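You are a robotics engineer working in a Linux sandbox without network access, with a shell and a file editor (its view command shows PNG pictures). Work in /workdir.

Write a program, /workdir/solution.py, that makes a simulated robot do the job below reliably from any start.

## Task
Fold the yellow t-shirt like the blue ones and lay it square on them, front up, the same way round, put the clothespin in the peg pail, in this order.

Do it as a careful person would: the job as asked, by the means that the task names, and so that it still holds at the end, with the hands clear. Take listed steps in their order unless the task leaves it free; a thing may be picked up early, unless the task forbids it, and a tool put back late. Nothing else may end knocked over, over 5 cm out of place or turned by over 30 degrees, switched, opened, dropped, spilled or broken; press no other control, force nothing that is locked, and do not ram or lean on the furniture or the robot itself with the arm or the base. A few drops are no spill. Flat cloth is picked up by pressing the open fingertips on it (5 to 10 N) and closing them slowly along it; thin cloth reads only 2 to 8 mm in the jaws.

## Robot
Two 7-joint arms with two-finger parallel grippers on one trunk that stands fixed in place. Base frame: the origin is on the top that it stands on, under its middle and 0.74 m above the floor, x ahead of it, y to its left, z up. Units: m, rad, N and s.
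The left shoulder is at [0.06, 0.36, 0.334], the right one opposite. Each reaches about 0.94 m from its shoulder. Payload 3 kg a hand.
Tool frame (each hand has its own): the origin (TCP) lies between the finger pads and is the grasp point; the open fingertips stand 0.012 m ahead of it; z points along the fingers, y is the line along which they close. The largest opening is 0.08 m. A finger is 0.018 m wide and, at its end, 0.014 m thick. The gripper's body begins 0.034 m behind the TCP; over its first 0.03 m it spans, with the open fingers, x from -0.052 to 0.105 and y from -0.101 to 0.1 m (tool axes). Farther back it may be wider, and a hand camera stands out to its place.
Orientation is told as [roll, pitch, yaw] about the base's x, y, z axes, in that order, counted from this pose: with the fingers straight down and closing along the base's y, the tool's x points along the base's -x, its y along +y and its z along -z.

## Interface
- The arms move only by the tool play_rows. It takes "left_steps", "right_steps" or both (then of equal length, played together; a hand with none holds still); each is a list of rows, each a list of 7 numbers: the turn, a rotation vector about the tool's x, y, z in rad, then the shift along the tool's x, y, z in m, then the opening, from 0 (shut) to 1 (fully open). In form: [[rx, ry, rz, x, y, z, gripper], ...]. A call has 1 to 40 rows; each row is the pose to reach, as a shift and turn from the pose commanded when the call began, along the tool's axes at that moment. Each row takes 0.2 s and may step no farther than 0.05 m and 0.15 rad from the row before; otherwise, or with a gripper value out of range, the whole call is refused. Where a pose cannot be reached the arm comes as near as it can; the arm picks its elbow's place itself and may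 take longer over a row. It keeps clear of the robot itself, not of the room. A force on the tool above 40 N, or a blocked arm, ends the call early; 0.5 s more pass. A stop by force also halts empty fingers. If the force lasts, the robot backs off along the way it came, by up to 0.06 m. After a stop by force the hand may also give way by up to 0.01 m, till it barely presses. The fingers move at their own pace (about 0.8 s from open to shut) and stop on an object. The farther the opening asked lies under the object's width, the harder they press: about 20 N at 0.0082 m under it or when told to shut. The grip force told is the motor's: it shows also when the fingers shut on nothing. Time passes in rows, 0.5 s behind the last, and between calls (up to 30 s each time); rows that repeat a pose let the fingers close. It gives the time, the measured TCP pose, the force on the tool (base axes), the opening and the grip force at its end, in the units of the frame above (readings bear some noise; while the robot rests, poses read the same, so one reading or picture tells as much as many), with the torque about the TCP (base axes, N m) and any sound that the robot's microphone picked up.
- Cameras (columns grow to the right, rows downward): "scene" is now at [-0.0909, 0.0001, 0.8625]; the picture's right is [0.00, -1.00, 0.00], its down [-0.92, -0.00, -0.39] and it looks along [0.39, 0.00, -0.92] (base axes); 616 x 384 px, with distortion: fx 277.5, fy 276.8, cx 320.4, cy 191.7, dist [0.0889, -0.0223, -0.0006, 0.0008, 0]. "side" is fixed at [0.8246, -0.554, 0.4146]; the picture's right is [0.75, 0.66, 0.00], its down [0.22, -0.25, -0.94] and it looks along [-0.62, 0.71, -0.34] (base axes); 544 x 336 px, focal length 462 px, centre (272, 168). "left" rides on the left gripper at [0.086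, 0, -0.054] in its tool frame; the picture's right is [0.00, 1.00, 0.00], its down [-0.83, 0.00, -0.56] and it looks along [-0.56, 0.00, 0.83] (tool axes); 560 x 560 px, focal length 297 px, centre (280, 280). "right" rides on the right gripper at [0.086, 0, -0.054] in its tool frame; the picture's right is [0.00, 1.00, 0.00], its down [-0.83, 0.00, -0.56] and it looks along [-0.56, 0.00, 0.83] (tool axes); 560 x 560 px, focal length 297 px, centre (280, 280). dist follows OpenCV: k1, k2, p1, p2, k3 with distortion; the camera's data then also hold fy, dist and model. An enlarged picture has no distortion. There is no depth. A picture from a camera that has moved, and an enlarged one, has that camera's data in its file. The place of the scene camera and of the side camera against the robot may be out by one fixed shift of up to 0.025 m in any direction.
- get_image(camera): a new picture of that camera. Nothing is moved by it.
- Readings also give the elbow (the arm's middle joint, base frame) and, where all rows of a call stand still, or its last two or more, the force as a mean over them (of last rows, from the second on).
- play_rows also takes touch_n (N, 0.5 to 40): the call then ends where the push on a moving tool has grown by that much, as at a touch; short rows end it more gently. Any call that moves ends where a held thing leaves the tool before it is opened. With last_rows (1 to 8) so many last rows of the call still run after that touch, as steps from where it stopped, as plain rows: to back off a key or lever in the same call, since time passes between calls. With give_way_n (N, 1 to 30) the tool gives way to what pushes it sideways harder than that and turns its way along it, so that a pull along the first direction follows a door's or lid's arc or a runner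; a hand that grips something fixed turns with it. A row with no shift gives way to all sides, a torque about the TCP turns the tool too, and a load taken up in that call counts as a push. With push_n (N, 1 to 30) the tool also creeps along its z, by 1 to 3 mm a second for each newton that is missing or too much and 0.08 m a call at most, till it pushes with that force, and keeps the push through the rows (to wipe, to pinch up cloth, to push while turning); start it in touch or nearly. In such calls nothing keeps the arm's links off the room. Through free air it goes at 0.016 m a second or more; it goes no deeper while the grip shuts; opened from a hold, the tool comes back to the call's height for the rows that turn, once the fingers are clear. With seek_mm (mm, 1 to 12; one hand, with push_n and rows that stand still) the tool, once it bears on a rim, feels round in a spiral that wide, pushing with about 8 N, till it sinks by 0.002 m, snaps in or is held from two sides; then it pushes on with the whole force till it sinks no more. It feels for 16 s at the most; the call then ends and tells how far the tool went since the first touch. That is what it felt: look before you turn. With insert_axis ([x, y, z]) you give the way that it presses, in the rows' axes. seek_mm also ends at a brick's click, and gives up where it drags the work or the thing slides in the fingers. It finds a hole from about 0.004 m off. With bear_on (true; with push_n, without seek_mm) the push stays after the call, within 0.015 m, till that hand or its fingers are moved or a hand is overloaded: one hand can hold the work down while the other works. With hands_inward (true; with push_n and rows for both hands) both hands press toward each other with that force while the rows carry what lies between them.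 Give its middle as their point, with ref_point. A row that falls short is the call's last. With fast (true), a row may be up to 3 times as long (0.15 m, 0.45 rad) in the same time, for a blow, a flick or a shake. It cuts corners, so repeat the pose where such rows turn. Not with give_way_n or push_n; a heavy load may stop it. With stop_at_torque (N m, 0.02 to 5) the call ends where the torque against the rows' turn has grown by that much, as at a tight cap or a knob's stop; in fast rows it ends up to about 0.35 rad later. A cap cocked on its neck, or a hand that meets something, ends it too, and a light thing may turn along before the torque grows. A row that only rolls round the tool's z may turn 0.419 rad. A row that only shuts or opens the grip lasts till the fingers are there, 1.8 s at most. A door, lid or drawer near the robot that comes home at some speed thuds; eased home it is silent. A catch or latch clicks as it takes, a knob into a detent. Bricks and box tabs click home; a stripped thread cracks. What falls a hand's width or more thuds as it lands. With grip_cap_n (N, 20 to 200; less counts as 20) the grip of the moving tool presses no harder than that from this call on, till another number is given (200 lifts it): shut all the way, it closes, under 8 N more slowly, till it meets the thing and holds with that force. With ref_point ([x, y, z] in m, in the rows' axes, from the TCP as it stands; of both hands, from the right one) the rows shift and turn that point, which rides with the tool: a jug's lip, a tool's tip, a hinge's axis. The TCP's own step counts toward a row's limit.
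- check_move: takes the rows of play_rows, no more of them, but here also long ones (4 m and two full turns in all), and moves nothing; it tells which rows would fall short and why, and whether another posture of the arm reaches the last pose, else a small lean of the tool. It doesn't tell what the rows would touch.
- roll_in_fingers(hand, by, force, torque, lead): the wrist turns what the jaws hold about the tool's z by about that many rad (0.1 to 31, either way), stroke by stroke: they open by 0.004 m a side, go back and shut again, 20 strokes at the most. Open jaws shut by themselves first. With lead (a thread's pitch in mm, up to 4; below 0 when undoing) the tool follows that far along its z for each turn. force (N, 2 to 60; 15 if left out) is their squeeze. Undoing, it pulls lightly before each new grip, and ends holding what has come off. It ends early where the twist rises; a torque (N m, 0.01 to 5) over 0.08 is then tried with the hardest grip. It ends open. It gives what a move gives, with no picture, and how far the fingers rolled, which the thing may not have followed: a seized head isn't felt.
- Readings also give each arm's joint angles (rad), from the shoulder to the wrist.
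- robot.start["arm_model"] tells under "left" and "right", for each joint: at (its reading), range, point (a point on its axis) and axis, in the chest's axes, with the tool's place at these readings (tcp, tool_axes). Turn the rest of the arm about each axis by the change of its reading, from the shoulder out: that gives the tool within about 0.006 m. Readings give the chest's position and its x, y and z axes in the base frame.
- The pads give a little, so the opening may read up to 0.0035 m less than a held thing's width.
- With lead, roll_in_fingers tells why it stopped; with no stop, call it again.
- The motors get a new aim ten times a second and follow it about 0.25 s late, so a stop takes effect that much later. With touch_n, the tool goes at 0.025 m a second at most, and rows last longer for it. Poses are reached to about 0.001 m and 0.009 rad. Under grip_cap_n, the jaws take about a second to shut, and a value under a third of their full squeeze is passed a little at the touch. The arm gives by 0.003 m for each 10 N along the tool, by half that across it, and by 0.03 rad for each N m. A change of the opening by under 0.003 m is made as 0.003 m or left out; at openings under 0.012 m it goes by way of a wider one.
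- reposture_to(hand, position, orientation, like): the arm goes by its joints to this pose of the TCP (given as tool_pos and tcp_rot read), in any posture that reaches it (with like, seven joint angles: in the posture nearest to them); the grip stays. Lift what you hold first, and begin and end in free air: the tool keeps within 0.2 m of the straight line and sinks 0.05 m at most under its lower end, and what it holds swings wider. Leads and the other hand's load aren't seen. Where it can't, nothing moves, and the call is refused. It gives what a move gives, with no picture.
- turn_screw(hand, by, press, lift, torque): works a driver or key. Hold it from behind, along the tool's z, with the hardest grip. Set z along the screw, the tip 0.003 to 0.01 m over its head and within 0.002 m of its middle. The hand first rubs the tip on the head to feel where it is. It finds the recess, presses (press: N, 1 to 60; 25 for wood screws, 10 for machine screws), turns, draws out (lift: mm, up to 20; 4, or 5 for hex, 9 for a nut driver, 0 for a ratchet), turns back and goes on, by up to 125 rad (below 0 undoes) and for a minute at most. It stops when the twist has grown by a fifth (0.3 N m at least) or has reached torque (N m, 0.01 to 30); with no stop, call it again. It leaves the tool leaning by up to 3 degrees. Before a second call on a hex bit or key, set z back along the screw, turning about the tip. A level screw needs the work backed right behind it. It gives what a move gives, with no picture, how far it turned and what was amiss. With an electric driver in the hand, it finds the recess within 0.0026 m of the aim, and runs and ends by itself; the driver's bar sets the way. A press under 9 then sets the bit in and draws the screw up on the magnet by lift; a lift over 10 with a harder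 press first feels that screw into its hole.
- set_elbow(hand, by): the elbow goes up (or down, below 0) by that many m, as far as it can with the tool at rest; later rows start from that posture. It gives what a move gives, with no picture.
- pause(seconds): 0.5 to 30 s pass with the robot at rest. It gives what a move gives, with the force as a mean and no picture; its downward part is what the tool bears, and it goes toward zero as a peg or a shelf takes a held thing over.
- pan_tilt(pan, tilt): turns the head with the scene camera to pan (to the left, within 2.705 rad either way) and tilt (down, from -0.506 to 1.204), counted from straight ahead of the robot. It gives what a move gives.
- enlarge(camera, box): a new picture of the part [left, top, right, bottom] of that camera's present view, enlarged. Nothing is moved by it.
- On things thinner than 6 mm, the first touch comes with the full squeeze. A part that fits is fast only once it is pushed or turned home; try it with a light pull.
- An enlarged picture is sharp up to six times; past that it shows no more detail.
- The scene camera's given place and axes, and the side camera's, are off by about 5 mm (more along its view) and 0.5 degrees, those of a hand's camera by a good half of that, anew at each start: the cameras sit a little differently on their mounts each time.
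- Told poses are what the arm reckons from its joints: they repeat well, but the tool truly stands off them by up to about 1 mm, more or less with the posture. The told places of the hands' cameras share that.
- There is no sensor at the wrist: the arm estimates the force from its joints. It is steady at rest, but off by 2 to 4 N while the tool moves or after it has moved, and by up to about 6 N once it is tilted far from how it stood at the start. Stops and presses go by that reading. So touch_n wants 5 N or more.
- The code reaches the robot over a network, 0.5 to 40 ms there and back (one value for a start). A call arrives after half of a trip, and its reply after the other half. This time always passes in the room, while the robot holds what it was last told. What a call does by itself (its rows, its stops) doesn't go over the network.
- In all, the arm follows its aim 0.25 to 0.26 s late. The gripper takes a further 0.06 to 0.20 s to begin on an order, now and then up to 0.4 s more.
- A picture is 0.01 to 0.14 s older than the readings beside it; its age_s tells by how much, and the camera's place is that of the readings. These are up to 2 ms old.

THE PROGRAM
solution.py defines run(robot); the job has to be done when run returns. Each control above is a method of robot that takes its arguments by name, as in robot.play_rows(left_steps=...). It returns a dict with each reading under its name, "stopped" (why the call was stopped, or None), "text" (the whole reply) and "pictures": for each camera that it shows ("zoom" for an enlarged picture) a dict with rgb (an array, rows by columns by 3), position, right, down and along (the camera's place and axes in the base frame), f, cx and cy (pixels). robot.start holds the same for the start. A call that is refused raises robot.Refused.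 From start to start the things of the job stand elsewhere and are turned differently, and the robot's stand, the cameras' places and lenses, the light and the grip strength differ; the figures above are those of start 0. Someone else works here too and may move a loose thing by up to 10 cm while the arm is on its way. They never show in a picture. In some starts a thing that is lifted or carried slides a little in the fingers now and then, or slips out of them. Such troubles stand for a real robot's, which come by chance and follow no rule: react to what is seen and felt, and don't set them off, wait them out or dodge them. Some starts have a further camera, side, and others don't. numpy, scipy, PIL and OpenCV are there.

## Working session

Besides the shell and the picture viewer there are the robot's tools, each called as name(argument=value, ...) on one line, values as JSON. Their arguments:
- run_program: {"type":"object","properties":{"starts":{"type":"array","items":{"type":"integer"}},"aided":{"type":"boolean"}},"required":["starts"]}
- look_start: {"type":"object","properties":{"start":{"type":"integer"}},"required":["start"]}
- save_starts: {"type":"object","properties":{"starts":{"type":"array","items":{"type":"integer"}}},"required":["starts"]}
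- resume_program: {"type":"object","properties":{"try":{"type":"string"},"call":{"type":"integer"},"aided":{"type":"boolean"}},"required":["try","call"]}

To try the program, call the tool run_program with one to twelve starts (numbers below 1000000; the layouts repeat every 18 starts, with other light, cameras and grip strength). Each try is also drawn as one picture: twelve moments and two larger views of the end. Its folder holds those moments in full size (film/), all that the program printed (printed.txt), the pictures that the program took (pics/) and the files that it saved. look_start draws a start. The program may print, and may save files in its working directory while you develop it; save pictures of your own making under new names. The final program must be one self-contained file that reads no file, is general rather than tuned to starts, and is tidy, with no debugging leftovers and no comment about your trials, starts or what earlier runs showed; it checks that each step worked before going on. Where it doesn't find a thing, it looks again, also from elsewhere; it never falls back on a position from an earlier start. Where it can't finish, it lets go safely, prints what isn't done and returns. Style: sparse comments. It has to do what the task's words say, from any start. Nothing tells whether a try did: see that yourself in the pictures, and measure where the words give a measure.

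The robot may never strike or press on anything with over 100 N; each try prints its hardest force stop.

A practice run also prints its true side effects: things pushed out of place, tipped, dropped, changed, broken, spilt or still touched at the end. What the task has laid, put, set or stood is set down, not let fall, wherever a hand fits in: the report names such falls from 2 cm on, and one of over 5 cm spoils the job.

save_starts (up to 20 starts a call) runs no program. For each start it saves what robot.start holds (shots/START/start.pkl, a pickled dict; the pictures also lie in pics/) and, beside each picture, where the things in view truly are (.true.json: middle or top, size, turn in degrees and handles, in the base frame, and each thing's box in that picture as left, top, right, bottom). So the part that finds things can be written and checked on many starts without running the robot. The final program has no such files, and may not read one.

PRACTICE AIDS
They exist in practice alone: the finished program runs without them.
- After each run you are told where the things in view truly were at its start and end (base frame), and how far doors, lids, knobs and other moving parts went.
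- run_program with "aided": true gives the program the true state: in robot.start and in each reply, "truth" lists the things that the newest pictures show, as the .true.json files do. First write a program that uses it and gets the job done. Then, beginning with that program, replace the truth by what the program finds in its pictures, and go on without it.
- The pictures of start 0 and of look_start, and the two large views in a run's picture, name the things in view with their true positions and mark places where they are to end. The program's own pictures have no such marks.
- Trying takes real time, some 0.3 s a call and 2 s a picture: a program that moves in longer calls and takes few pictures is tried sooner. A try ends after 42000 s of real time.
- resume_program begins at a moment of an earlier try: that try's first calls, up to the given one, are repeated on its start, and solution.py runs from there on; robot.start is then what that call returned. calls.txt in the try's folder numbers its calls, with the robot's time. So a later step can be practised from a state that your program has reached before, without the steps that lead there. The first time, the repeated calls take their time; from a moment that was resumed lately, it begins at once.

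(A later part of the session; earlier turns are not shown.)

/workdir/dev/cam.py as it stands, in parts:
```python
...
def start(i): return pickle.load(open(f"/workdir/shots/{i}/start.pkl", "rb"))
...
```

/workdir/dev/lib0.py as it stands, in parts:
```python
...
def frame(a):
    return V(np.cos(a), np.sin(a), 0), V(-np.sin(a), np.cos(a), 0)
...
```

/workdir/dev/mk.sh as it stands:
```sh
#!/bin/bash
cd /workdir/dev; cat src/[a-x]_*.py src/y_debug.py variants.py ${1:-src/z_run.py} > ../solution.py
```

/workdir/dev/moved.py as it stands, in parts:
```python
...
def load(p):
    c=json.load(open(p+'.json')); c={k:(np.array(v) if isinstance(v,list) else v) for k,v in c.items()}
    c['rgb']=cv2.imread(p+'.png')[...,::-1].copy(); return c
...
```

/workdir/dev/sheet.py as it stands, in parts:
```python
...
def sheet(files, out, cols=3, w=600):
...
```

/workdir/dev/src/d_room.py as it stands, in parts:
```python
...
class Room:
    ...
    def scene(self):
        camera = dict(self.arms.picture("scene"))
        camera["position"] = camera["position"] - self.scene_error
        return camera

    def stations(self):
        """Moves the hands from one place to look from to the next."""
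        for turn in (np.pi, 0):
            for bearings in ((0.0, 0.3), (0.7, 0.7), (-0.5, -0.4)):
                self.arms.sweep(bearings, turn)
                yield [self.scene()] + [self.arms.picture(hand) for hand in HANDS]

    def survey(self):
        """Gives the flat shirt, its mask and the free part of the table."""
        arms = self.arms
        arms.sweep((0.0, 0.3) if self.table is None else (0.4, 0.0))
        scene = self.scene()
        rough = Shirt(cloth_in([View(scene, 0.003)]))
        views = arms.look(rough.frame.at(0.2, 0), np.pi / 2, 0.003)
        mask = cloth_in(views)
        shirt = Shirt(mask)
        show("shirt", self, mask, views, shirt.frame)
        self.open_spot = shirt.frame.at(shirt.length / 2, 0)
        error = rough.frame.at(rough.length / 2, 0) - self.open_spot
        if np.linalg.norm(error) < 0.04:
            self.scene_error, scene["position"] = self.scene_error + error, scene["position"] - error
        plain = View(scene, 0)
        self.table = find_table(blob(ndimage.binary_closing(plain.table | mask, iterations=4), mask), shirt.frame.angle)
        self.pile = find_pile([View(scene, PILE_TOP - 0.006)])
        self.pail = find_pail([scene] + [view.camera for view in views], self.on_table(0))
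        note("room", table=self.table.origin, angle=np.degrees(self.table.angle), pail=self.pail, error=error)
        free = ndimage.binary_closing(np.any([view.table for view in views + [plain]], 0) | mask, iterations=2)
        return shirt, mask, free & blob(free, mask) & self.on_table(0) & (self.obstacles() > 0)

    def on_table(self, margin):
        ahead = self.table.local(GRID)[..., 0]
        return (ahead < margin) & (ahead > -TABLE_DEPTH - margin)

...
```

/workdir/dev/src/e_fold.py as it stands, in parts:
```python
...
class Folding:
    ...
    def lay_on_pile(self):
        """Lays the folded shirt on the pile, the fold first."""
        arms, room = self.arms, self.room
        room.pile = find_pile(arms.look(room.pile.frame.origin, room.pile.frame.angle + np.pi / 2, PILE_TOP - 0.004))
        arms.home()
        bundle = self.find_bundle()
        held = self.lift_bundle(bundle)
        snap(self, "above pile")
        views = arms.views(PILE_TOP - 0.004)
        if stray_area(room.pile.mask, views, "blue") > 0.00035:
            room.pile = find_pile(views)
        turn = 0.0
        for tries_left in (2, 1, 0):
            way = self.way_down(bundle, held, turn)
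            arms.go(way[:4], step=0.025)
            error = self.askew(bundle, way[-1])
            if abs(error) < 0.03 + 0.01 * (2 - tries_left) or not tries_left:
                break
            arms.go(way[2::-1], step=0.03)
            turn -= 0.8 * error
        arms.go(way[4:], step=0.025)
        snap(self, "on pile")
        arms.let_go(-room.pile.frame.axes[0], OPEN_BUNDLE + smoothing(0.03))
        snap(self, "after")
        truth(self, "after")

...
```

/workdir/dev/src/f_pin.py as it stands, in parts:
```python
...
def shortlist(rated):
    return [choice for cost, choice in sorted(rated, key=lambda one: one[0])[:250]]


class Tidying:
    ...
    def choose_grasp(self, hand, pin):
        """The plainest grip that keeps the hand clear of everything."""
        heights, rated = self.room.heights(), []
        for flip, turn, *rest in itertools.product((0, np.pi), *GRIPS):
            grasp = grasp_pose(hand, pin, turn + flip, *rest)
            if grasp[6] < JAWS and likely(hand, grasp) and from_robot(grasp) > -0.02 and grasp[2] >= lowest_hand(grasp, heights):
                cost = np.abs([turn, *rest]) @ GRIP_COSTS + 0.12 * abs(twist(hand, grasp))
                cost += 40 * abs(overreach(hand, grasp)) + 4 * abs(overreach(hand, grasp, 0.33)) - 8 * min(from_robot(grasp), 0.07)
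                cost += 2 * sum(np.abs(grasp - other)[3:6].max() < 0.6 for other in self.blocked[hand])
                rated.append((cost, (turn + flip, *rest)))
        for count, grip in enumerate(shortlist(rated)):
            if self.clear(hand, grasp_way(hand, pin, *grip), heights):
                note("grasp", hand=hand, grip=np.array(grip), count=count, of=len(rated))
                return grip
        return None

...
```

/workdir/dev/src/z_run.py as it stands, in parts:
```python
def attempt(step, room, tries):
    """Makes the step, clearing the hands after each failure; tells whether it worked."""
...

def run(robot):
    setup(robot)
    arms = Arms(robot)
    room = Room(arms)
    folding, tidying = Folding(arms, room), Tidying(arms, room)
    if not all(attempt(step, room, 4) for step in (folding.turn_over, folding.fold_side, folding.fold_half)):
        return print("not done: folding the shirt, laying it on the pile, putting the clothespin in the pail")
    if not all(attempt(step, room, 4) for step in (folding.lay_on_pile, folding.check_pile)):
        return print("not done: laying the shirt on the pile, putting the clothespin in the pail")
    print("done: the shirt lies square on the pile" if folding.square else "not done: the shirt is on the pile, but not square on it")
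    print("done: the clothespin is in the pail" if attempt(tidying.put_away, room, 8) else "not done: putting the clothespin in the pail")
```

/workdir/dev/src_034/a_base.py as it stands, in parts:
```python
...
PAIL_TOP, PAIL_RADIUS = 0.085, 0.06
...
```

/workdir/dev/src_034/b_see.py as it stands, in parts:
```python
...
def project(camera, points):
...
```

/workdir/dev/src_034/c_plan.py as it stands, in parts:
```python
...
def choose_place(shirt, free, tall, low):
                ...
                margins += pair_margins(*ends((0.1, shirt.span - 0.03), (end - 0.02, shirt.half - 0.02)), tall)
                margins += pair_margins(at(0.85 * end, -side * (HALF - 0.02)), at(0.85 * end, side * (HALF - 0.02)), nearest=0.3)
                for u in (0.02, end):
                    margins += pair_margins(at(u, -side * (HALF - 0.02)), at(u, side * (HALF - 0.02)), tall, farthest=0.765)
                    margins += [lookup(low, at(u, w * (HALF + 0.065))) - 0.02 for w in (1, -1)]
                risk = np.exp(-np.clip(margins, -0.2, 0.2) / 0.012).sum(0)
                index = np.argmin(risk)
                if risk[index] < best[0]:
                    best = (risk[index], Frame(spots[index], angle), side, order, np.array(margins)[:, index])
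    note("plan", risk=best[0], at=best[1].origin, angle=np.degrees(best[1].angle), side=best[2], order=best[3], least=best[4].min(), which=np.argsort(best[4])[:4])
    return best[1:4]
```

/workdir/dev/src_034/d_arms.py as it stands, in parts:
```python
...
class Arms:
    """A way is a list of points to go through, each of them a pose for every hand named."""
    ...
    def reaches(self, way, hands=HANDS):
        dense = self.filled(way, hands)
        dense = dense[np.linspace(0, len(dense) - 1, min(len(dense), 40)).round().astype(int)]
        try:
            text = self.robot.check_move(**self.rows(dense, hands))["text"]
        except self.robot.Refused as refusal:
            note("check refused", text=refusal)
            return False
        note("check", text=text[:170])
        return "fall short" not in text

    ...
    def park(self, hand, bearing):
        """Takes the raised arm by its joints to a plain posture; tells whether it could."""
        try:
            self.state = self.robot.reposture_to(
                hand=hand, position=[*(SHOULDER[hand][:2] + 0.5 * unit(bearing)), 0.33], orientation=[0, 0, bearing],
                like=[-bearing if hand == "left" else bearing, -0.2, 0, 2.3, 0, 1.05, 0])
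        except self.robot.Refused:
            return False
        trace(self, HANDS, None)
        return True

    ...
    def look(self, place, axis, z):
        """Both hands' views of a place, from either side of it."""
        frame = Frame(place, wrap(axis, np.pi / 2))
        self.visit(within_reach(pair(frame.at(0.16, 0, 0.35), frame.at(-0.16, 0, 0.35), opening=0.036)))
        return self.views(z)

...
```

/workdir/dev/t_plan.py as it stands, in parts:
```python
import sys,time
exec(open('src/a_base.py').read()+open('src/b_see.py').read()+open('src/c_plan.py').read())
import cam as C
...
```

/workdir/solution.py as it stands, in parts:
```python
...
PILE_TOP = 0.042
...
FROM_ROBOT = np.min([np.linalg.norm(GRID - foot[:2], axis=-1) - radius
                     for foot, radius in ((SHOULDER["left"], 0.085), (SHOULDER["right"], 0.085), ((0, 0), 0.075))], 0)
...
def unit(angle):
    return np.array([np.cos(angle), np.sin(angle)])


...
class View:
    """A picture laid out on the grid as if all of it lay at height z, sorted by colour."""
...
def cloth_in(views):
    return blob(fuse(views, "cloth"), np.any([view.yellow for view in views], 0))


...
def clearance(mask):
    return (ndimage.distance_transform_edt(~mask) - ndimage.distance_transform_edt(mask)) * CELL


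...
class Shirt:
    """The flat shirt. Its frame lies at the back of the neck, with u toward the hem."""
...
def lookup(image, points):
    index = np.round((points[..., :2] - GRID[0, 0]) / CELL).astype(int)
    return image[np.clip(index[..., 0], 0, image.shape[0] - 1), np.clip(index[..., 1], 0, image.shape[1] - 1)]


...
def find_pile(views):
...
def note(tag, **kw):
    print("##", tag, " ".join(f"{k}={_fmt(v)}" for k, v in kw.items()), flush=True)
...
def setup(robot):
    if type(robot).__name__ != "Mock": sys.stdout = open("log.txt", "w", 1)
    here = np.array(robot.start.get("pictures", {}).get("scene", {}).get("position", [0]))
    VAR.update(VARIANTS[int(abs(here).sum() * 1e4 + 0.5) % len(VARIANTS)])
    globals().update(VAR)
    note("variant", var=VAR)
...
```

View /workdir/pics/sheet.png

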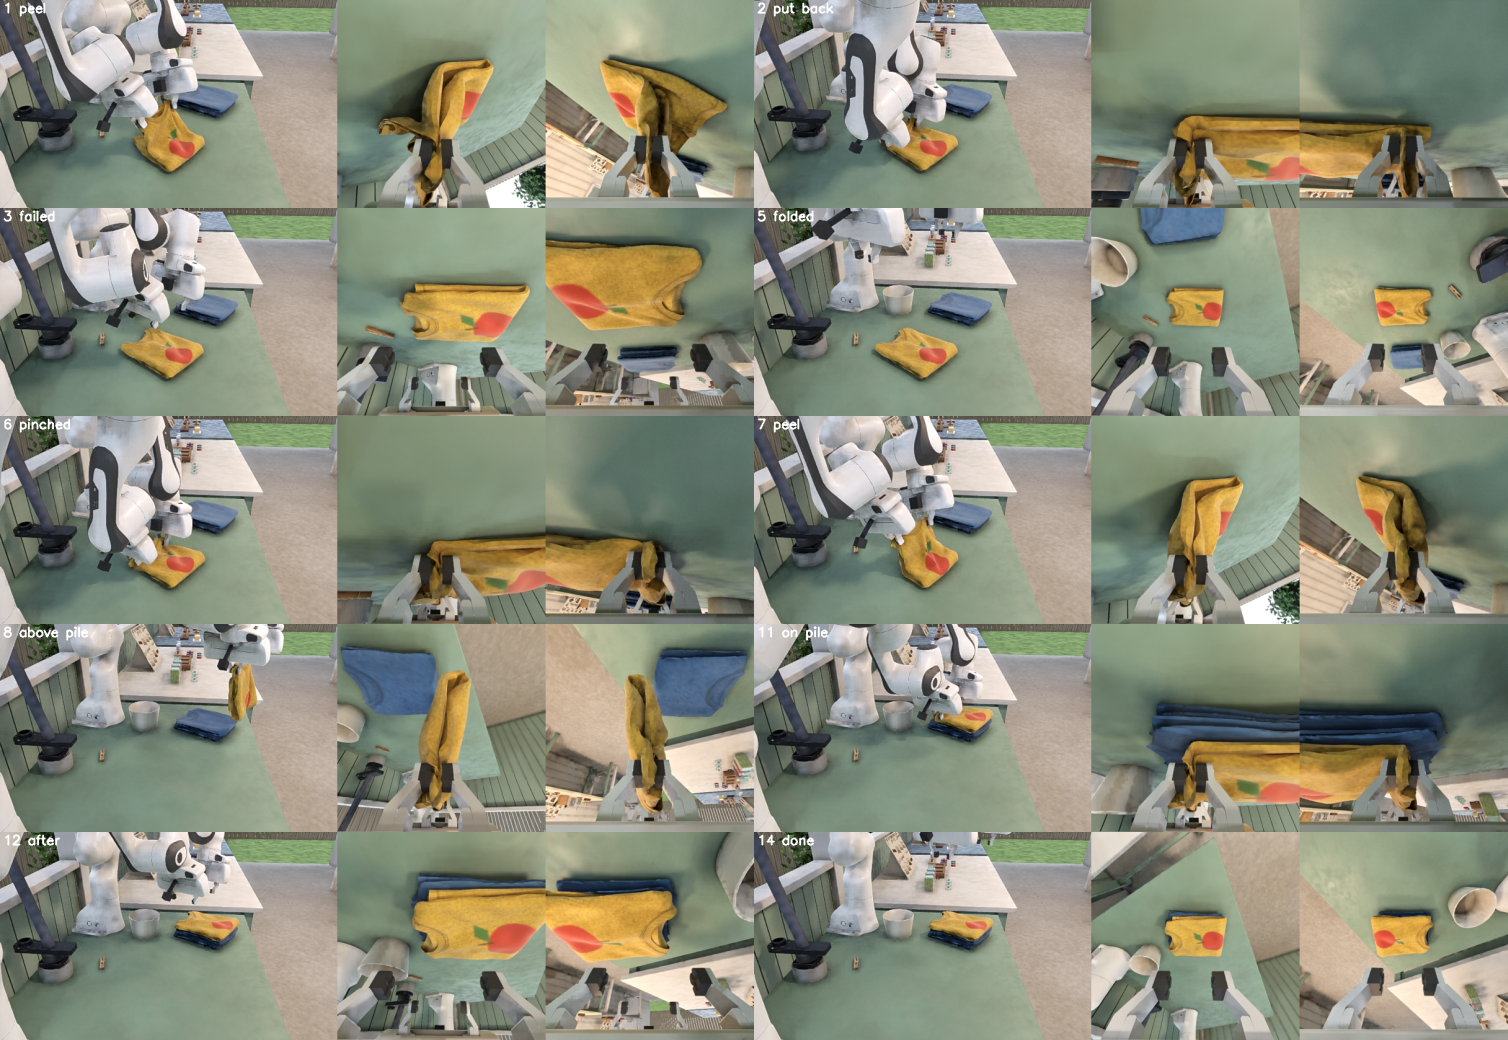

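View /workdir/runs/040_start62/show_13_laid.png

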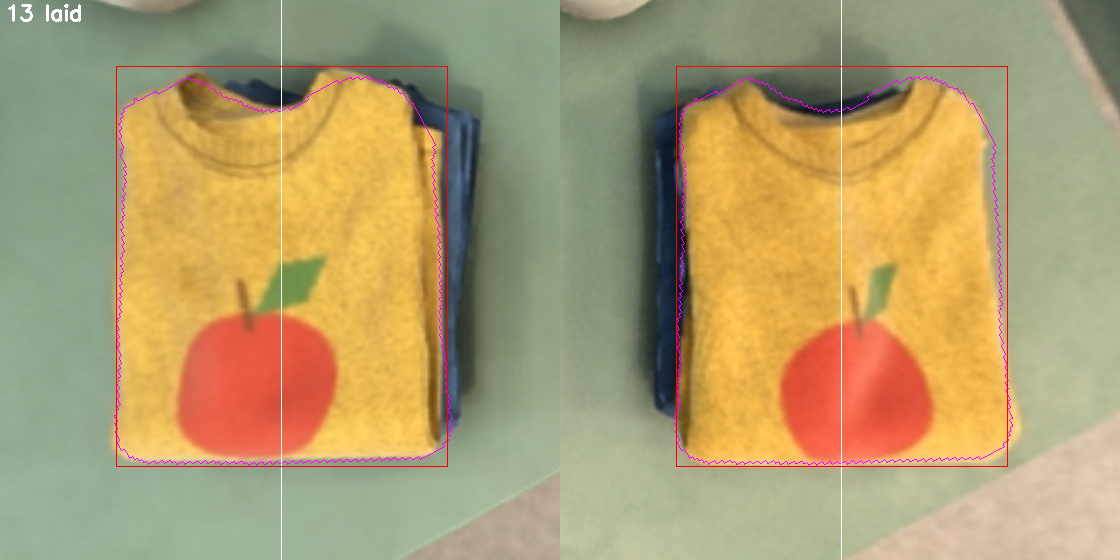

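```bash
cd /workdir/dev; cat truebox2.py; python truebox2.py 040 62; cat zoomend.py; cat tiles.py; grep "## truth after" ../runs/040_start62/log.txt | head -1
```

```text
from moved import *
import re,sys
M['note']=lambda *a,**k:None
run=sys.argv[1]; rows=[]
def rect(c,f,z,R=0.14,N=420):
    s=np.linspace(-R,R,N); P=f.origin+s[:,None,None]*f.axes[0]+s[None,:,None]*f.axes[1]
    im=cv2.remap(c['rgb'],project(c,np.dstack([P,np.full(P.shape[:2],z)])),None,cv2.INTER_CUBIC)[...,::-1].copy()
    im=np.clip(255*(im/255.)**0.7,0,255).astype(np.uint8)
    k=lambda v:int(round((v+R)/(2*R)*(N-1)))
    cv2.rectangle(im,(k(-0.0945),k(-0.1145)),(k(0.0945),k(0.1145)),(0,0,255),1); return im
for s in sys.argv[2:]:
    d=f'../runs/{run}_start{s}'; L=open(d+'/log.txt').read()
    T=[eval(x) for x in re.findall(r'## truth \w+ (\{.*\})',L)]; b=max([t for t in T if 'blue' in t['name']],key=lambda t:t['centre'][2])
    f=Frame(b['centre'],np.radians(b['yaw']-90))
    P=[p[:-4] for p in sorted(glob.glob(d+'/pics/*.png')) if '000_' not in p and ('left' in p or 'right' in p)]
    cams=[load(p) for p in P]; cs=pickle.load(open(sorted(glob.glob(d+'/cams_*bundle.pkl'))[0],'rb'))
    k=next(i for i,c in enumerate(cams) if c['rgb'].shape==cs[0]['rgb'].shape and (c['rgb']==cs[0]['rgb']).all())
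    laid=pickle.load(open(sorted(glob.glob(d+'/cams_*laid.pkl'))[-1],'rb'))
    im=np.hstack([rect(c,f,0.056,N=330) for c in laid]); cv2.putText(im,s,(5,22),0,0.8,(0,255,255),2); rows.append(im)
rows+=[rows[0]*0]*(-len(rows)%3)
cv2.imwrite('../pics/sheet.png',np.vstack([np.hstack(rows[i:i+3]) for i in range(0,len(rows),3)]))
import sys,glob,cv2,numpy as np
run=sys.argv[1]; T=[]
for s in sys.argv[2:]:
    f=sorted(glob.glob(f'/workdir/runs/{run}_start{s}/pics/*_side.png'))
    im=cv2.imread(f[-1]); hsv=cv2.cvtColor(im,cv2.COLOR_BGR2HSV)
    m=((hsv[...,0]>15)&(hsv[...,0]<32)&(hsv[...,1]>140)&(hsv[...,2]>90)).astype(np.uint8)
    m=cv2.morphologyEx(m,cv2.MORPH_OPEN,np.ones((5,5)))
    n,l,st,c=cv2.connectedComponentsWithStats(m)
    if n<2: print('none',s); continue
    k=1+np.argmax(st[1:,4]); x,y=c[k]; R=max(st[k,2]*0.7,50)
    M=np.array([[450/(2*R),0,225-x*450/(2*R)],[0,450/(2*R),140-y*450/(2*R)]])
    t=cv2.warpAffine(im,M,(450,300),flags=cv2.INTER_CUBIC); cv2.putText(t,s,(5,292),0,0.8,(0,255,255),2); T.append(t)
cols=4; T+=[T[0]*0]*(-len(T)%cols)
cv2.imwrite('/workdir/pics/sheet.png',np.vstack([np.hstack(T[i:i+cols]) for i in range(0,len(T),cols)]))
import sys,glob,cv2,numpy as np
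run,tag=sys.argv[1:3]; size=int(sys.argv[3]); cols=int(sys.argv[4]); T=[]
for s in sys.argv[5:]:
    for f in sorted(glob.glob(f'/workdir/runs/{run}_start{s}/s[hn]*_{tag}.png'))[:1 if tag=='bundle' else 9]:
        im=cv2.imread(f); im=cv2.resize(im,(size*im.shape[1]//im.shape[0],size),interpolation=cv2.INTER_AREA)
        cv2.putText(im,s,(5,size-8),0,0.8,(0,255,255),2); T.append(im)
W=max(t.shape[1] for t in T); T=[np.pad(t,((0,0),(0,W-t.shape[1]),(0,0))) for t in T]; T+=[T[0]*0]*(-len(T)%cols)
cv2.imwrite('/workdir/pics/sheet.png',np.vstack([np.hstack(T[i:i+cols]) for i in range(0,len(T),cols)]))
## truth after {'name': 'small yellow t-shirt', 'centre': [0.487, 0.304, 0.055], 'corners': [[0.612, 0.341, 0.055], [0.43, 0.419, 0.053], [0.357, 0.279, 0.044], [0.528, 0.183, 0.058]], 'top_z': 0.076, 'own_corners': [[0.406, 0.336, 0.062], [0.42, 0.368, 0.048], [0.431, 0.26, 0.059], [0.481, 0.255, 0.05]], 'lies_open': 0.26, 'neck': [0.397, 0.348, 0.043]}
```

```bash
cd /workdir/dev; cp -r src src_040; python - <<'E'
def sub(p,a,b):
    s=open(p).read(); assert s.count(a)==1,(p,a,s.count(a)); open(p,'w').write(s.replace(a,b))
sub('src/d_room.py','''    def survey(self):''','''    def seek(self, find, z, cameras):
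        """What find makes of these pictures, or else of those from one station after another."""
        for cameras in itertools.chain([cameras], self.stations()):
            try:
                return find([View(camera, z) for camera in cameras])
            except Failed as error:
                missing = error
        raise missing

    def survey(self):''')
sub('src/d_room.py','rough = Shirt(cloth_in([View(scene, 0.003)]))','rough = self.seek(lambda views: Shirt(cloth_in(views)), 0.003, [scene])')
sub('src/d_room.py','self.pile = find_pile([View(scene, PILE_TOP - 0.006)])','self.pile = self.seek(find_pile, PILE_TOP - 0.006, [scene])')
sub('src/e_fold.py','''        room.pile = find_pile(arms.look(room.pile.frame.origin, room.pile.frame.angle + np.pi / 2, PILE_TOP - 0.004))
''','''        views = arms.look(room.pile.frame.origin, room.pile.frame.angle + np.pi / 2, PILE_TOP)
        room.pile = room.seek(find_pile, PILE_TOP - 0.004, [view.camera for view in views])
''')
sub('src/d_arms.py','''        except self.robot.Refused as refusal:
            note("check refused", text=refusal)
''','''        except self.robot.Refused:
            note("check refused")
''')
sub('src/f_pin.py','for count, grip in enumerate(shortlist(rated)):','for grip in shortlist(rated):')
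sub('src/f_pin.py','grip=np.array(grip), count=count, of','grip=np.array(grip), of')
sub('src/c_plan.py',', side, order, np.array(margins)[:, index])',', side, order)')
sub('src/c_plan.py',', least=best[4].min(), which=np.argsort(best[4])[:4])',')')
sub('src/c_plan.py','return best[1:4]','return best[1:]')
z=open('src/z_run.py').read()
z=z[:z.index('def run(robot)')]
open('probe_moved.py','w').write(z+'''
def run(robot):
    setup(robot)
    arms = Arms(robot)
    room = Room(arms)
    tidying = Tidying(arms, room)
    rng = np.random.default_rng(int(abs(np.array(robot.start["pictures"]["scene"]["position"])).sum() * 1e5))
    room.survey()
    for name, find, z in (("shirt", lambda views: Shirt(cloth_in(views)), 0.003), ("pile", find_pile, PILE_TOP - 0.006)):
        blank = room.scene(); blank["rgb"] = blank["rgb"] * 0
        got = room.seek(find, z, [blank])
        note("seek", name=name, at=got.frame.origin, angle=np.degrees(got.frame.angle), length=got.length)
    note("pile0", at=room.pile.frame.origin, angle=np.degrees(room.pile.frame.angle))
    deliver, count = tidying.deliver, [0]
    def off(hand, ends):
        if not count[0]:
            for _ in range(200):
                p = room.pail + rng.uniform(0.05, 0.1) * unit(rng.uniform(0, 6.3))
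                if lookup(FROM_ROBOT, p) > 0.08 and lookup(clearance(room.pile.mask), p) > 0.05 and lookup(room.on_table(-0.08), p): break
            note("shifted", true=room.pail, believed=p)
            room.pail = p
        count[0] += 1
        deliver(hand, ends)
    tidying.deliver = off
    print("done: the clothespin is in the pail" if attempt(tidying.put_away, room, 8) else "not done: putting the clothespin in the pail")
''')
E
./mk.sh probe_moved.py; python -m py_compile ../solution.py && echo ok
```

```text
ok
```

run_program(starts=[55,58,59,60,63,66,67,68], aided=true)

```text
start 55: the program ran to its end; ended at 59 s after 55 calls; force stops 0; side effects: none; picture: runs/041_start55/film.png
truly, at the start (base frame, m): small yellow t-shirt middle [0.376, -0.198, 0.002], its own corners (two of the hem, then the upper outer ends) [[0.607, -0.365, 0.002], [0.608, -0.032, 0.002], [0.262, 0.055, 0.003], [0.261, -0.45, 0.003]], the middle of its top edge [0.173, -0.197, 0.002], 100% lying open; clothespin middle [0.085, 0.127, 0.005], turned -64.0 degrees; peg pail middle [0.218, 0.263, 0.043], turned -6.0 degrees; small folded blue t-shirt middle [0.485, 0.231, 0.031], turned 102.0 degrees; small folded blue t-shirt middle [0.475, 0.219, 0.01], turned 99.0 degrees
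truly, at the end (base frame, m): small yellow t-shirt middle [0.376, -0.198, 0.002], its own corners (two of the hem, then the upper outer ends) [[0.607, -0.365, 0.002], [0.608, -0.032, 0.002], [0.262, 0.055, 0.003], [0.261, -0.45, 0.003]], the middle of its top edge [0.173, -0.197, 0.002], 100% lying open; clothespin middle [0.221, 0.271, 0.009], turned -60.0 degrees; peg pail middle [0.218, 0.263, 0.043], turned -6.0 degrees; small folded blue t-shirt middle [0.485, 0.231, 0.031], turned 102.0 degrees; small folded blue t-shirt middle [0.475, 0.219, 0.01], turned 99.0 degrees

start 58: the program ran to its end; ended at 62 s after 63 calls; force stops 0; side effects: none; picture: runs/041_start58/film.png
truly, at the start (base frame, m): small yellow t-shirt middle [0.395, -0.056, 0.002], its own corners (two of the hem, then the upper outer ends) [[0.628, -0.221, 0.002], [0.625, 0.112, 0.002], [0.279, 0.195, 0.003], [0.282, -0.309, 0.003]], the middle of its top edge [0.192, -0.057, 0.002], 100% lying open; clothespin middle [0.031, 0.178, 0.005], turned -93.0 degrees; peg pail middle [0.252, 0.304, 0.043], turned 170.0 degrees; small folded blue t-shirt middle [0.493, 0.416, 0.031], turned 99.0 degrees; small folded blue t-shirt middle [0.482, 0.405, 0.01], turned 96.0 degrees
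truly, at the end (base frame, m): small yellow t-shirt middle [0.395, -0.056, 0.002], its own corners (two of the hem, then the upper outer ends) [[0.628, -0.221, 0.002], [0.625, 0.112, 0.002], [0.279, 0.195, 0.003], [0.282, -0.309, 0.003]], the middle of its top edge [0.192, -0.057, 0.002], 100% lying open; clothespin middle [0.261, 0.303, 0.009], turned -31.0 degrees; peg pail middle [0.252, 0.304, 0.043], turned 170.0 degrees; small folded blue t-shirt middle [0.493, 0.416, 0.031], turned 99.0 degrees; small folded blue t-shirt middle [0.482, 0.405, 0.01], turned 96.0 degrees

start 59: the program ran to its end; ended at 59 s after 55 calls; force stops 0; side effects: none; picture: runs/041_start59/film.png
truly, at the start (base frame, m): small yellow t-shirt middle [0.36, -0.145, 0.002], its own corners (two of the hem, then the upper outer ends) [[0.613, -0.277, 0.002], [0.566, 0.053, 0.002], [0.211, 0.089, 0.003], [0.282, -0.411, 0.003]], the middle of its top edge [0.159, -0.173, 0.002], 100% lying open; clothespin middle [0.077, 0.225, 0.005], turned 90.0 degrees; peg pail middle [0.209, 0.248, 0.043], turned -83.0 degrees; small folded blue t-shirt middle [0.496, 0.315, 0.031], turned 76.0 degrees; small folded blue t-shirt middle [0.487, 0.315, 0.01], turned 74.0 degrees
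truly, at the end (base frame, m): small yellow t-shirt middle [0.36, -0.145, 0.002], its own corners (two of the hem, then the upper outer ends) [[0.613, -0.277, 0.002], [0.566, 0.053, 0.002], [0.211, 0.089, 0.003], [0.282, -0.411, 0.003]], the middle of its top edge [0.159, -0.173, 0.002], 100% lying open; clothespin middle [0.212, 0.241, 0.009], turned 118.0 degrees; peg pail middle [0.209, 0.248, 0.043], turned -83.0 degrees; small folded blue t-shirt middle [0.496, 0.315, 0.031], turned 76.0 degrees; small folded blue t-shirt middle [0.487, 0.315, 0.01], turned 74.0 degrees

start 60: the program ran to its end; ended at 59 s after 55 calls; force stops 0; side effects: none; picture: runs/041_start60/film.png
truly, at the start (base frame, m): small yellow t-shirt middle [0.39, -0.174, 0.002], its own corners (two of the hem, then the upper outer ends) [[0.599, -0.368, 0.002], [0.64, -0.038, 0.002], [0.307, 0.09, 0.003], [0.245, -0.41, 0.003]], the middle of its top edge [0.189, -0.149, 0.002], 100% lying open; clothespin middle [0.171, 0.106, 0.005], turned -157.0 degrees; peg pail middle [0.197, 0.24, 0.043], turned 158.0 degrees; small folded blue t-shirt middle [0.445, 0.286, 0.031], turned 90.0 degrees; small folded blue t-shirt middle [0.435, 0.283, 0.01], turned 88.0 degrees
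truly, at the end (base frame, m): small yellow t-shirt middle [0.39, -0.174, 0.002], its own corners (two of the hem, then the upper outer ends) [[0.599, -0.368, 0.002], [0.64, -0.038, 0.002], [0.307, 0.09, 0.003], [0.245, -0.41, 0.003]], the middle of its top edge [0.189, -0.149, 0.002], 100% lying open; clothespin middle [0.213, 0.25, 0.009], turned -63.0 degrees; peg pail middle [0.197, 0.24, 0.043], turned 158.0 degrees; small folded blue t-shirt middle [0.445, 0.286, 0.031], turned 90.0 degrees; small folded blue t-shirt middle [0.435, 0.283, 0.01], turned 88.0 degrees

start 63: the program ran to its end; ended at 61 s after 63 calls; force stops 0; side effects: none; picture: runs/041_start63/film.png
truly, at the start (base frame, m): small yellow t-shirt middle [0.354, -0.138, 0.002], its own corners (two of the hem, then the upper outer ends) [[0.59, -0.299, 0.002], [0.581, 0.034, 0.002], [0.233, 0.111, 0.003], [0.246, -0.393, 0.003]], the middle of its top edge [0.151, -0.143, 0.002], 100% lying open; clothespin middle [0.152, 0.052, 0.005], turned 74.0 degrees; peg pail middle [0.195, 0.238, 0.043], turned -44.0 degrees; small folded blue t-shirt middle [0.502, 0.29, 0.031], turned 100.0 degrees; small folded blue t-shirt middle [0.491, 0.278, 0.01], turned 98.0 degrees
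truly, at the end (base frame, m): small yellow t-shirt middle [0.354, -0.138, 0.002], its own corners (two of the hem, then the upper outer ends) [[0.59, -0.299, 0.002], [0.581, 0.034, 0.002], [0.233, 0.111, 0.003], [0.246, -0.393, 0.003]], the middle of its top edge [0.151, -0.143, 0.002], 100% lying open; clothespin middle [0.196, 0.238, 0.009], turned 120.0 degrees; peg pail middle [0.195, 0.238, 0.043], turned -44.0 degrees; small folded blue t-shirt middle [0.502, 0.29, 0.031], turned 100.0 degrees; small folded blue t-shirt middle [0.491, 0.278, 0.01], turned 98.0 degrees

start 66: the program ran to its end; ended at 508 s after 357 calls; force stops 0; side effects: none; picture: runs/041_start66/film.png
truly, at the start (base frame, m): small yellow t-shirt middle [0.36, -0.098, 0.002], its own corners (two of the hem, then the upper outer ends) [[0.632, -0.183, 0.002], [0.527, 0.133, 0.002], [0.178, 0.105, 0.002], [0.331, -0.373, 0.003]], the middle of its top edge [0.168, -0.162, 0.002], 100% lying open; clothespin middle [0.074, 0.193, 0.005], turned -140.0 degrees; peg pail middle [0.232, 0.315, 0.043], turned 10.0 degrees; small folded blue t-shirt middle [0.49, 0.344, 0.031], turned 79.0 degrees; small folded blue t-shirt middle [0.48, 0.346, 0.01], turned 76.0 degrees
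truly, at the end (base frame, m): small yellow t-shirt middle [0.36, -0.098, 0.002], its own corners (two of the hem, then the upper outer ends) [[0.632, -0.183, 0.002], [0.527, 0.133, 0.002], [0.178, 0.105, 0.002], [0.33, -0.373, 0.003]], the middle of its top edge [0.168, -0.162, 0.002], 100% lying open; clothespin middle [0.361, -0.074, 0.009], turned -54.0 degrees; peg pail middle [0.232, 0.315, 0.043], turned 10.0 degrees; small folded blue t-shirt middle [0.49, 0.344, 0.031], turned 79.0 degrees; small folded blue t-shirt middle [0.48, 0.346, 0.01], turned 76.0 degrees

start 67: the program ran to its end; ended at 69 s after 59 calls; force stops 0; side effects: none; picture: runs/041_start67/film.png
truly, at the start (base frame, m): small yellow t-shirt middle [0.312, 0.089, 0.002], its own corners (two of the hem, then the upper outer ends) [[0.358, -0.192, 0.002], [0.594, 0.043, 0.002], [0.41, 0.349, 0.003], [0.053, -0.008, 0.003]], the middle of its top edge [0.169, 0.233, 0.002], 100% lying open; clothespin middle [0.273, 0.488, 0.005], turned 107.0 degrees; peg pail middle [0.449, 0.504, 0.043], turned 93.0 degrees; small folded blue t-shirt middle [0.674, 0.318, 0.031], turned 29.0 degrees; small folded blue t-shirt middle [0.667, 0.324, 0.01], turned 26.0 degrees
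truly, at the end (base frame, m): small yellow t-shirt middle [0.312, 0.089, 0.002], its own corners (two of the hem, then the upper outer ends) [[0.358, -0.192, 0.002], [0.594, 0.043, 0.002], [0.41, 0.349, 0.003], [0.053, -0.008, 0.003]], the middle of its top edge [0.169, 0.233, 0.002], 100% lying open; clothespin middle [0.454, 0.483, 0.01], turned 17.0 degrees; peg pail middle [0.449, 0.504, 0.043], turned 93.0 degrees; small folded blue t-shirt middle [0.674, 0.318, 0.031], turned 29.0 degrees; small folded blue t-shirt middle [0.667, 0.324, 0.01], turned 26.0 degrees

start 68: the program ran to its end; ended at 61 s after 55 calls; force stops 0; side effects: none; picture: runs/041_start68/film.png
truly, at the start (base frame, m): small yellow t-shirt middle [0.366, -0.149, 0.002], its own corners (two of the hem, then the upper outer ends) [[0.604, -0.307, 0.002], [0.591, 0.026, 0.002], [0.242, 0.098, 0.003], [0.261, -0.406, 0.003]], the middle of its top edge [0.163, -0.157, 0.002], 100% lying open; clothespin middle [0.197, 0.093, 0.005], turned -135.0 degrees; peg pail middle [0.249, 0.316, 0.043], turned -100.0 degrees; small folded blue t-shirt middle [0.488, 0.251, 0.031], turned 93.0 degrees; small folded blue t-shirt middle [0.477, 0.246, 0.01], turned 90.0 degrees
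truly, at the end (base frame, m): small yellow t-shirt middle [0.366, -0.149, 0.002], its own corners (two of the hem, then the upper outer ends) [[0.604, -0.307, 0.002], [0.591, 0.026, 0.002], [0.242, 0.098, 0.003], [0.261, -0.406, 0.003]], the middle of its top edge [0.163, -0.157, 0.002], 100% lying open; clothespin middle [0.24, 0.32, 0.009], turned -30.0 degrees; peg pail middle [0.249, 0.316, 0.043], turned -100.0 degrees; small folded blue t-shirt middle [0.488, 0.251, 0.031], turned 93.0 degrees; small folded blue t-shirt middle [0.477, 0.246, 0.01], turned 90.0 degrees
```

```bash
cd /workdir; for s in 55 58 59 60 63 67 68; do echo "== $s"; grep "## seek\|## pile0\|## shifted\|## pail \|^[a-z ]*: " runs/041_start$s/log.txt | cut -c1-120 | tr '\n' ';' | sed 's/## //g'; echo; done; echo; grep -v "## check\|^t=\|^    [lr] \|## pin?" runs/041_start66/log.txt | cut -c1-200 | head -70
```

```text
== 55
pail at=[0.226, 0.264] score=0.632;seek name=shirt at=[0.174, -0.196] angle=0.000 length=0.440;seek name=pile at=[0.484, 0.233] angle=12.231 length=0.226;pile0 at=[0.478, 0.235] angle=12.505;pail at=[0.218, 0.276] score=0.421;shifted true=[0.218, 0.276] believed=[0.186, 0.183];pail at=[0.22, 0.264] score=0.913;pail at=[0.224, 0.262] score=2.195;done: the clothespin is in the pail;
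== 58
pail at=[0.26, 0.32] score=0.760;seek name=shirt at=[0.19, -0.049] angle=-0.448 length=0.441;seek name=pile at=[0.496, 0.419] angle=9.105 length=0.223;pile0 at=[0.491, 0.422] angle=8.344;pail at=[0.252, 0.304] score=0.472;shifted true=[0.252, 0.304] believed=[0.198, 0.239];pail at=[-0.2, -0.8] score=0.000;pail at=[0.256, 0.308] score=2.102;pail at=[0.26, 0.304] score=1.948;done: the clothespin is in the pail;
== 59
pail at=[0.21, 0.258] score=0.920;seek name=shirt at=[0.157, -0.174] angle=7.987 length=0.440;seek name=pile at=[0.496, 0.311] angle=345.835 length=0.219;pile0 at=[0.489, 0.313] angle=346.160;pail at=[0.208, 0.254] score=0.598;shifted true=[0.208, 0.254] believed=[0.208, 0.201];pail at=[0.214, 0.248] score=0.841;pail at=[0.212, 0.242] score=1.363;done: the clothespin is in the pail;
== 60
pail at=[0.198, 0.242] score=0.929;seek name=shirt at=[0.19, -0.147] angle=352.652 length=0.434;seek name=pile at=[0.444, 0.285] angle=360.775 length=0.219;pile0 at=[0.434, 0.281] angle=361.074;pail at=[0.196, 0.242] score=0.582;shifted true=[0.196, 0.242] believed=[0.226, 0.196];pail at=[0.204, 0.232] score=1.073;pail at=[0.202, 0.234] score=2.341;done: the clothespin is in the pail;
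== 63
pail at=[0.196, 0.236] score=0.735;seek name=shirt at=[0.146, -0.144] angle=1.468 length=0.440;seek name=pile at=[0.497, 0.288] angle=10.359 length=0.222;pile0 at=[0.491, 0.284] angle=10.750;pail at=[0.196, 0.24] score=0.594;shifted true=[0.196, 0.24] believed=[0.237, 0.288];pail at=[0.214, 0.25] score=0.020;pail at=[0.196, 0.238] score=2.488;pail at=[0.198, 0.236] score=2.548;done: the clothespin is in the pail;
== 67
pail at=[0.448, 0.5] score=1.023;seek name=shirt at=[0.168, 0.234] angle=314.282 length=0.443;seek name=pile at=[0.674, 0.314] angle=298.624 length=0.220;pile0 at=[0.671, 0.312] angle=297.890;pail at=[0.444, 0.506] score=1.071;shifted true=[0.444, 0.506] believed=[0.497, 0.556];pail at=[0.458, 0.508] score=1.336;pail at=[0.452, 0.504] score=2.774;done: the clothespin is in the pail;
== 68
pail at=[0.248, 0.326] score=0.534;seek name=shirt at=[0.162, -0.157] angle=1.754 length=0.439;seek name=pile at=[0.489, 0.252] angle=3.099 length=0.226;pile0 at=[0.482, 0.254] angle=2.336;pail at=[0.254, 0.332] score=0.400;shifted true=[0.254, 0.332] believed=[0.326, 0.337];pail at=[0.256, 0.312] score=0.307;pail at=[0.252, 0.312] score=2.323;done: the clothespin is in the pail;

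## variant var={'COLLAR_LANDS': 0.05, 'PLEAT': 0.056}
-- show 1 shirt frame [0.168, -0.166] 18.2
## pile lines=[0.154, 0.74]
## pail at=[0.236, 0.324] score=1.020
## room table=[0.685, -0.01] angle=-0.800 pail=[0.236, 0.324] error=[-0.002, -0.001, 0.0]
## seek name=shirt at=[0.165, -0.165] angle=18.251 length=0.445
## pile lines=[0.434, 1.489]
## seek name=pile at=[0.495, 0.342] angle=348.945 length=0.223
## pile0 at=[0.497, 0.345] angle=348.621
## pail at=[0.19, -0.482] score=0.463
## search doubt=1.445 at=[0.069, 0.197]
## grasp hand=right grip=[0.0, -0.18, -0.024, 0.0] of=568
## pin at=[0.07, 0.19] angle=38.660 shift=0.008
-- snap 2 pin grasped
## shifted true=[0.19, -0.482] believed=[0.231, -0.435]
put away: this hand doesn't reach the pail
-- snap 3 failed
## pail at=[0.24, 0.322] score=0.413
## search doubt=inf at=None
## pail at=[0.244, 0.332] score=0.703
## search doubt=inf at=None
## pail at=[0.242, 0.324] score=1.178
## search doubt=inf at=None
## pail at=[0.242, 0.324] score=1.541
## search doubt=inf at=None
## pail at=[0.242, 0.324] score=1.796
## search doubt=inf at=None
## pail at=[0.242, 0.324] score=2.270
## search doubt=inf at=None
## release fall=0.056 pose=[0.242, 0.324, 0.056, 0.0, 0.0, 2.618, 0.0]
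## pail at=[0.242, 0.312] score=2.126
-- snap 4 over pail
put away: the clothespin doesn't show in the pail
-- snap 5 failed
## pail at=[0.24, 0.324] score=0.489
## search doubt=inf at=None
## pail at=[0.242, 0.324] score=0.776
## search doubt=inf at=None
## pail at=[0.242, 0.324] score=1.223
## search doubt=inf at=None
## pail at=[0.242, 0.324] score=1.544
## search doubt=inf at=None
## pail at=[0.242, 0.324] score=1.772
## search doubt=inf at=None
## pail at=[0.242, 0.324] score=2.190
## search doubt=inf at=None
## release fall=0.056 pose=[0.242, 0.324, 0.056, 0.0, 0.0, 2.618, 0.0]
## pail at=[0.242, 0.312] score=2.021
-- snap 6 over pail
put away: the clothespin doesn't show in the pail
-- snap 7 failed
## pail at=[0.24, 0.326] score=0.465
## search doubt=inf at=None
## pail at=[0.242, 0.324] score=0.749
## search doubt=inf at=None
## pail at=[0.242, 0.324] score=1.127
## search doubt=inf at=None
## pail at=[0.242, 0.324] score=1.452
## search doubt=inf at=None
## pail at=[0.242, 0.324] score=1.678
## search doubt=inf at=None
## pail at=[0.242, 0.324] score=2.121
## search doubt=inf at=None
## release fall=0.056 pose=[0.242, 0.324, 0.056, 0.0, 0.0, 2.618, 0.0]
## pail at=[0.24, 0.312] score=1.858
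-- snap 8 over pail
put away: the clothespin doesn't show in the pail
-- snap 9 failed
## pail at=[0.24, 0.32] score=0.454
## search doubt=inf at=None
```

```bash
cd /workdir; ls runs/041_start66/pics | head -40; head -30 runs/041_start66/calls.txt; cat dev/moved.py | head -30; cat dev/pailtest2.py
```

```text
000_left.json
000_left.png
000_right.json
000_right.png
000_scene.json
000_scene.png
000_side.json
000_side.png
002_scene.json
002_scene.png
005_left.json
005_left.png
006_right.json
006_right.png
007_scene.json
007_scene.png
009_scene.json
009_scene.png
010_left.json
010_left.png
011_right.json
011_right.png
012_scene.json
012_scene.png
014_scene.json
014_scene.png
015_left.json
015_left.png
016_right.json
016_right.png
018_scene.json
018_scene.png
019_left.json
019_left.png
020_right.json
020_right.png
035_right.json
035_right.png
040_side.json
040_side.png
1 2.9 s play_rows
2 2.9 s get_image
3 3.1 s check_move
4 6.8 s play_rows
5 6.8 s get_image
6 6.9 s get_image
7 7.8 s get_image
8 12.6 s play_rows
9 12.6 s get_image
10 12.6 s get_image
11 12.7 s get_image
12 13.0 s get_image
13 14.8 s play_rows
14 14.8 s get_image
15 14.8 s get_image
16 14.9 s get_image
17 17.8 s play_rows
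18 17.8 s get_image
19 17.8 s get_image
20 17.9 s get_image
21 23.3 s reposture_to
22 28.0 s reposture_to
23 31.1 s reposture_to
24 31.4 s check_move
25 31.5 s check_move
26 31.5 s check_move
27 31.5 s check_move
28 31.6 s check_move
29 31.6 s check_move
30 31.6 s check_move
import sys, json, glob, pickle, numpy as np, cv2
M={}; exec(compile(open('/workdir/solution.py').read(),'s','exec'),M); globals().update({k:v for k,v in M.items() if not k.startswith('__')})
def load(p):
    c=json.load(open(p+'.json')); c={k:(np.array(v) if isinstance(v,list) else v) for k,v in c.items()}
    c['rgb']=cv2.imread(p+'.png')[...,::-1].copy(); return c
def tile(run,cams,pics,z):
    mask=cloth_in([View(c,z) for c in pickle.load(open(f'../runs/{run}/{cams}.pkl','rb'))]); out=[]
    outside=clearance(mask)
    for p in pics:
        c=load(f'../runs/{run}/pics/{p}'); v=View(c,z); im=c['rgb'][...,::-1].copy()
        near=distance_from(c['position'])<0.28
        for m,col in ((v.yellow&(outside>0.014)&(outside<0.1)&near,(0,0,255)),(v.table&(outside<-0.014)&near,(255,0,0)),(np.abs(outside)<0.0025,(255,0,255))):
            px=project(c,np.column_stack([GRID[m],np.full(m.sum(),z)]))
            for q in px: cv2.circle(im,(int(q[0]),int(q[1])),1,col,-1)
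        out.append(cv2.resize(im,(420,420)))
    return np.hstack(out)
if __name__=='__main__':
    a=tile('019_start0','cams_03_turned',['030_left','031_right'],0.003)
    b=tile('019_start9','cams_01_shirt',['009_left','010_right'],0.003)
    cv2.imwrite('../pics/sheet.png',np.vstack([a,b]))
from moved import *
import re,sys
from multiprocessing import Pool
M['note']=lambda *a,**k:None
def fp(cameras, allowed, mode):
    score, elsewise = np.zeros((2, *GRID.shape[:2]), np.float32)
    for view in cameras:
        known = view.table | view.yellow | view.blue
        neg = view.table if mode==0 else view.table & ~view.pale
        inside = disc_mean(view.pale, PAIL_RADIUS - 0.012, PAIL_RADIUS - 0.002) - 2 * disc_mean(neg, 0, PAIL_RADIUS - 0.002)
        around = disc_mean(known if mode<2 else known&~view.pale, PAIL_RADIUS + 0.002, PAIL_RADIUS + 0.012)
        score += (inside > 0.4) * (around > 0.35) * np.maximum(inside + around - 1, 0) ** 2 / view.camera["position"][2]
        elsewise = np.maximum(elsewise, disc_mean(known & ~view.pale, 0, 0.025))
    score *= allowed & (elsewise < 0.6) & (FROM_ROBOT > 0.04)
    best = np.unravel_index(np.argmax(score), score.shape)
    return GRID[best], float(score[best])
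def job(run):
    s=int(run.split('start')[-1]); 
    t=json.load(open(glob.glob(f'../shots/{s%18}/pics/*scene.true.json')[0]))['things']
    log=open(run+'/log.txt').read()
    m=re.search(r'## room table=\[(.*?)\] angle=(\S+) pail=(\S+( \S+)?) error=\[(.*?)\]',log)
    if not m: return ''
    table=Frame(np.array(eval(m[1])),np.radians(float(m[2]))); err=np.array(eval(m[5])); ah=table.local(GRID)[...,0]; on=(ah<0)&(ah>-TABLE_DEPTH)
    rel=re.findall(r'## release fall=\S+ pose=\[(.*?)\]',log)
    if not rel: return ''
    at=np.array(eval(rel[-1]))[:2]
    P=[p[:-4] for p in sorted(glob.glob(run+'/pics/*.png')) if '000_' not in p and 'side' not in p]
    out=[]; last=None
    for i,p in enumerate(P):
        c=json.load(open(p+'.json')); pos=np.array(c['position'])
        if 'scene' in p:
            cams=[load(q) for q in P[i:i+3]]; cams[0]['position']=cams[0]['position']-err
            V=[View(c,PAIL_TOP) for c in cams]; al=on; tag='S'
        elif np.linalg.norm(pos[:2]-at)<0.13 and pos[2]<0.24 and (last is None or np.linalg.norm(pos-last)>0.003) and i>len(P)-8:
            V=[View(load(p),PAIL_TOP)]; al=distance_from(at)<0.14; tag='H'; last=pos
        else: continue
        r=[fp(V,al,m) for m in (0,1,2)]
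        out.append(tag+' '+' '.join('%.2f/%.0f'%(sc,1000*np.linalg.norm(q-r[2][0])) for q,sc in r)+' d%.0f'%(1000*np.linalg.norm(r[2][0]-at)))
    return run[8:]+' '+' | '.join(out)
with Pool(8) as p:
    for r in p.imap(job,sorted(sum([glob.glob(f'../runs/{r}_*') for r in sys.argv[1:]],[]))): 
        if r: print(r)
```

```bash
cd /workdir/dev; python - <<'E'
from moved import *
T=[]
for p in ('018_scene','019_left','020_right'):
    c=load('../runs/041_start66/pics/'+p); im=c['rgb'][...,::-1].copy()
    for q,col in (((0.19,-0.482),(0,0,255)),((0.232,0.315),(0,255,0))):
        ring=np.array([[q[0]+0.06*np.cos(a),q[1]+0.06*np.sin(a),PAIL_TOP] for a in np.linspace(0,6.3,40)])
        for x in project(c,ring): cv2.circle(im,(int(x[0]),int(x[1])),1,col,-1)
    T.append(cv2.resize(im,(im.shape[1]*420//im.shape[0],420)))
cv2.imwrite('../pics/sheet.png',np.hstack(T))
E
```

```text
(no output)
```

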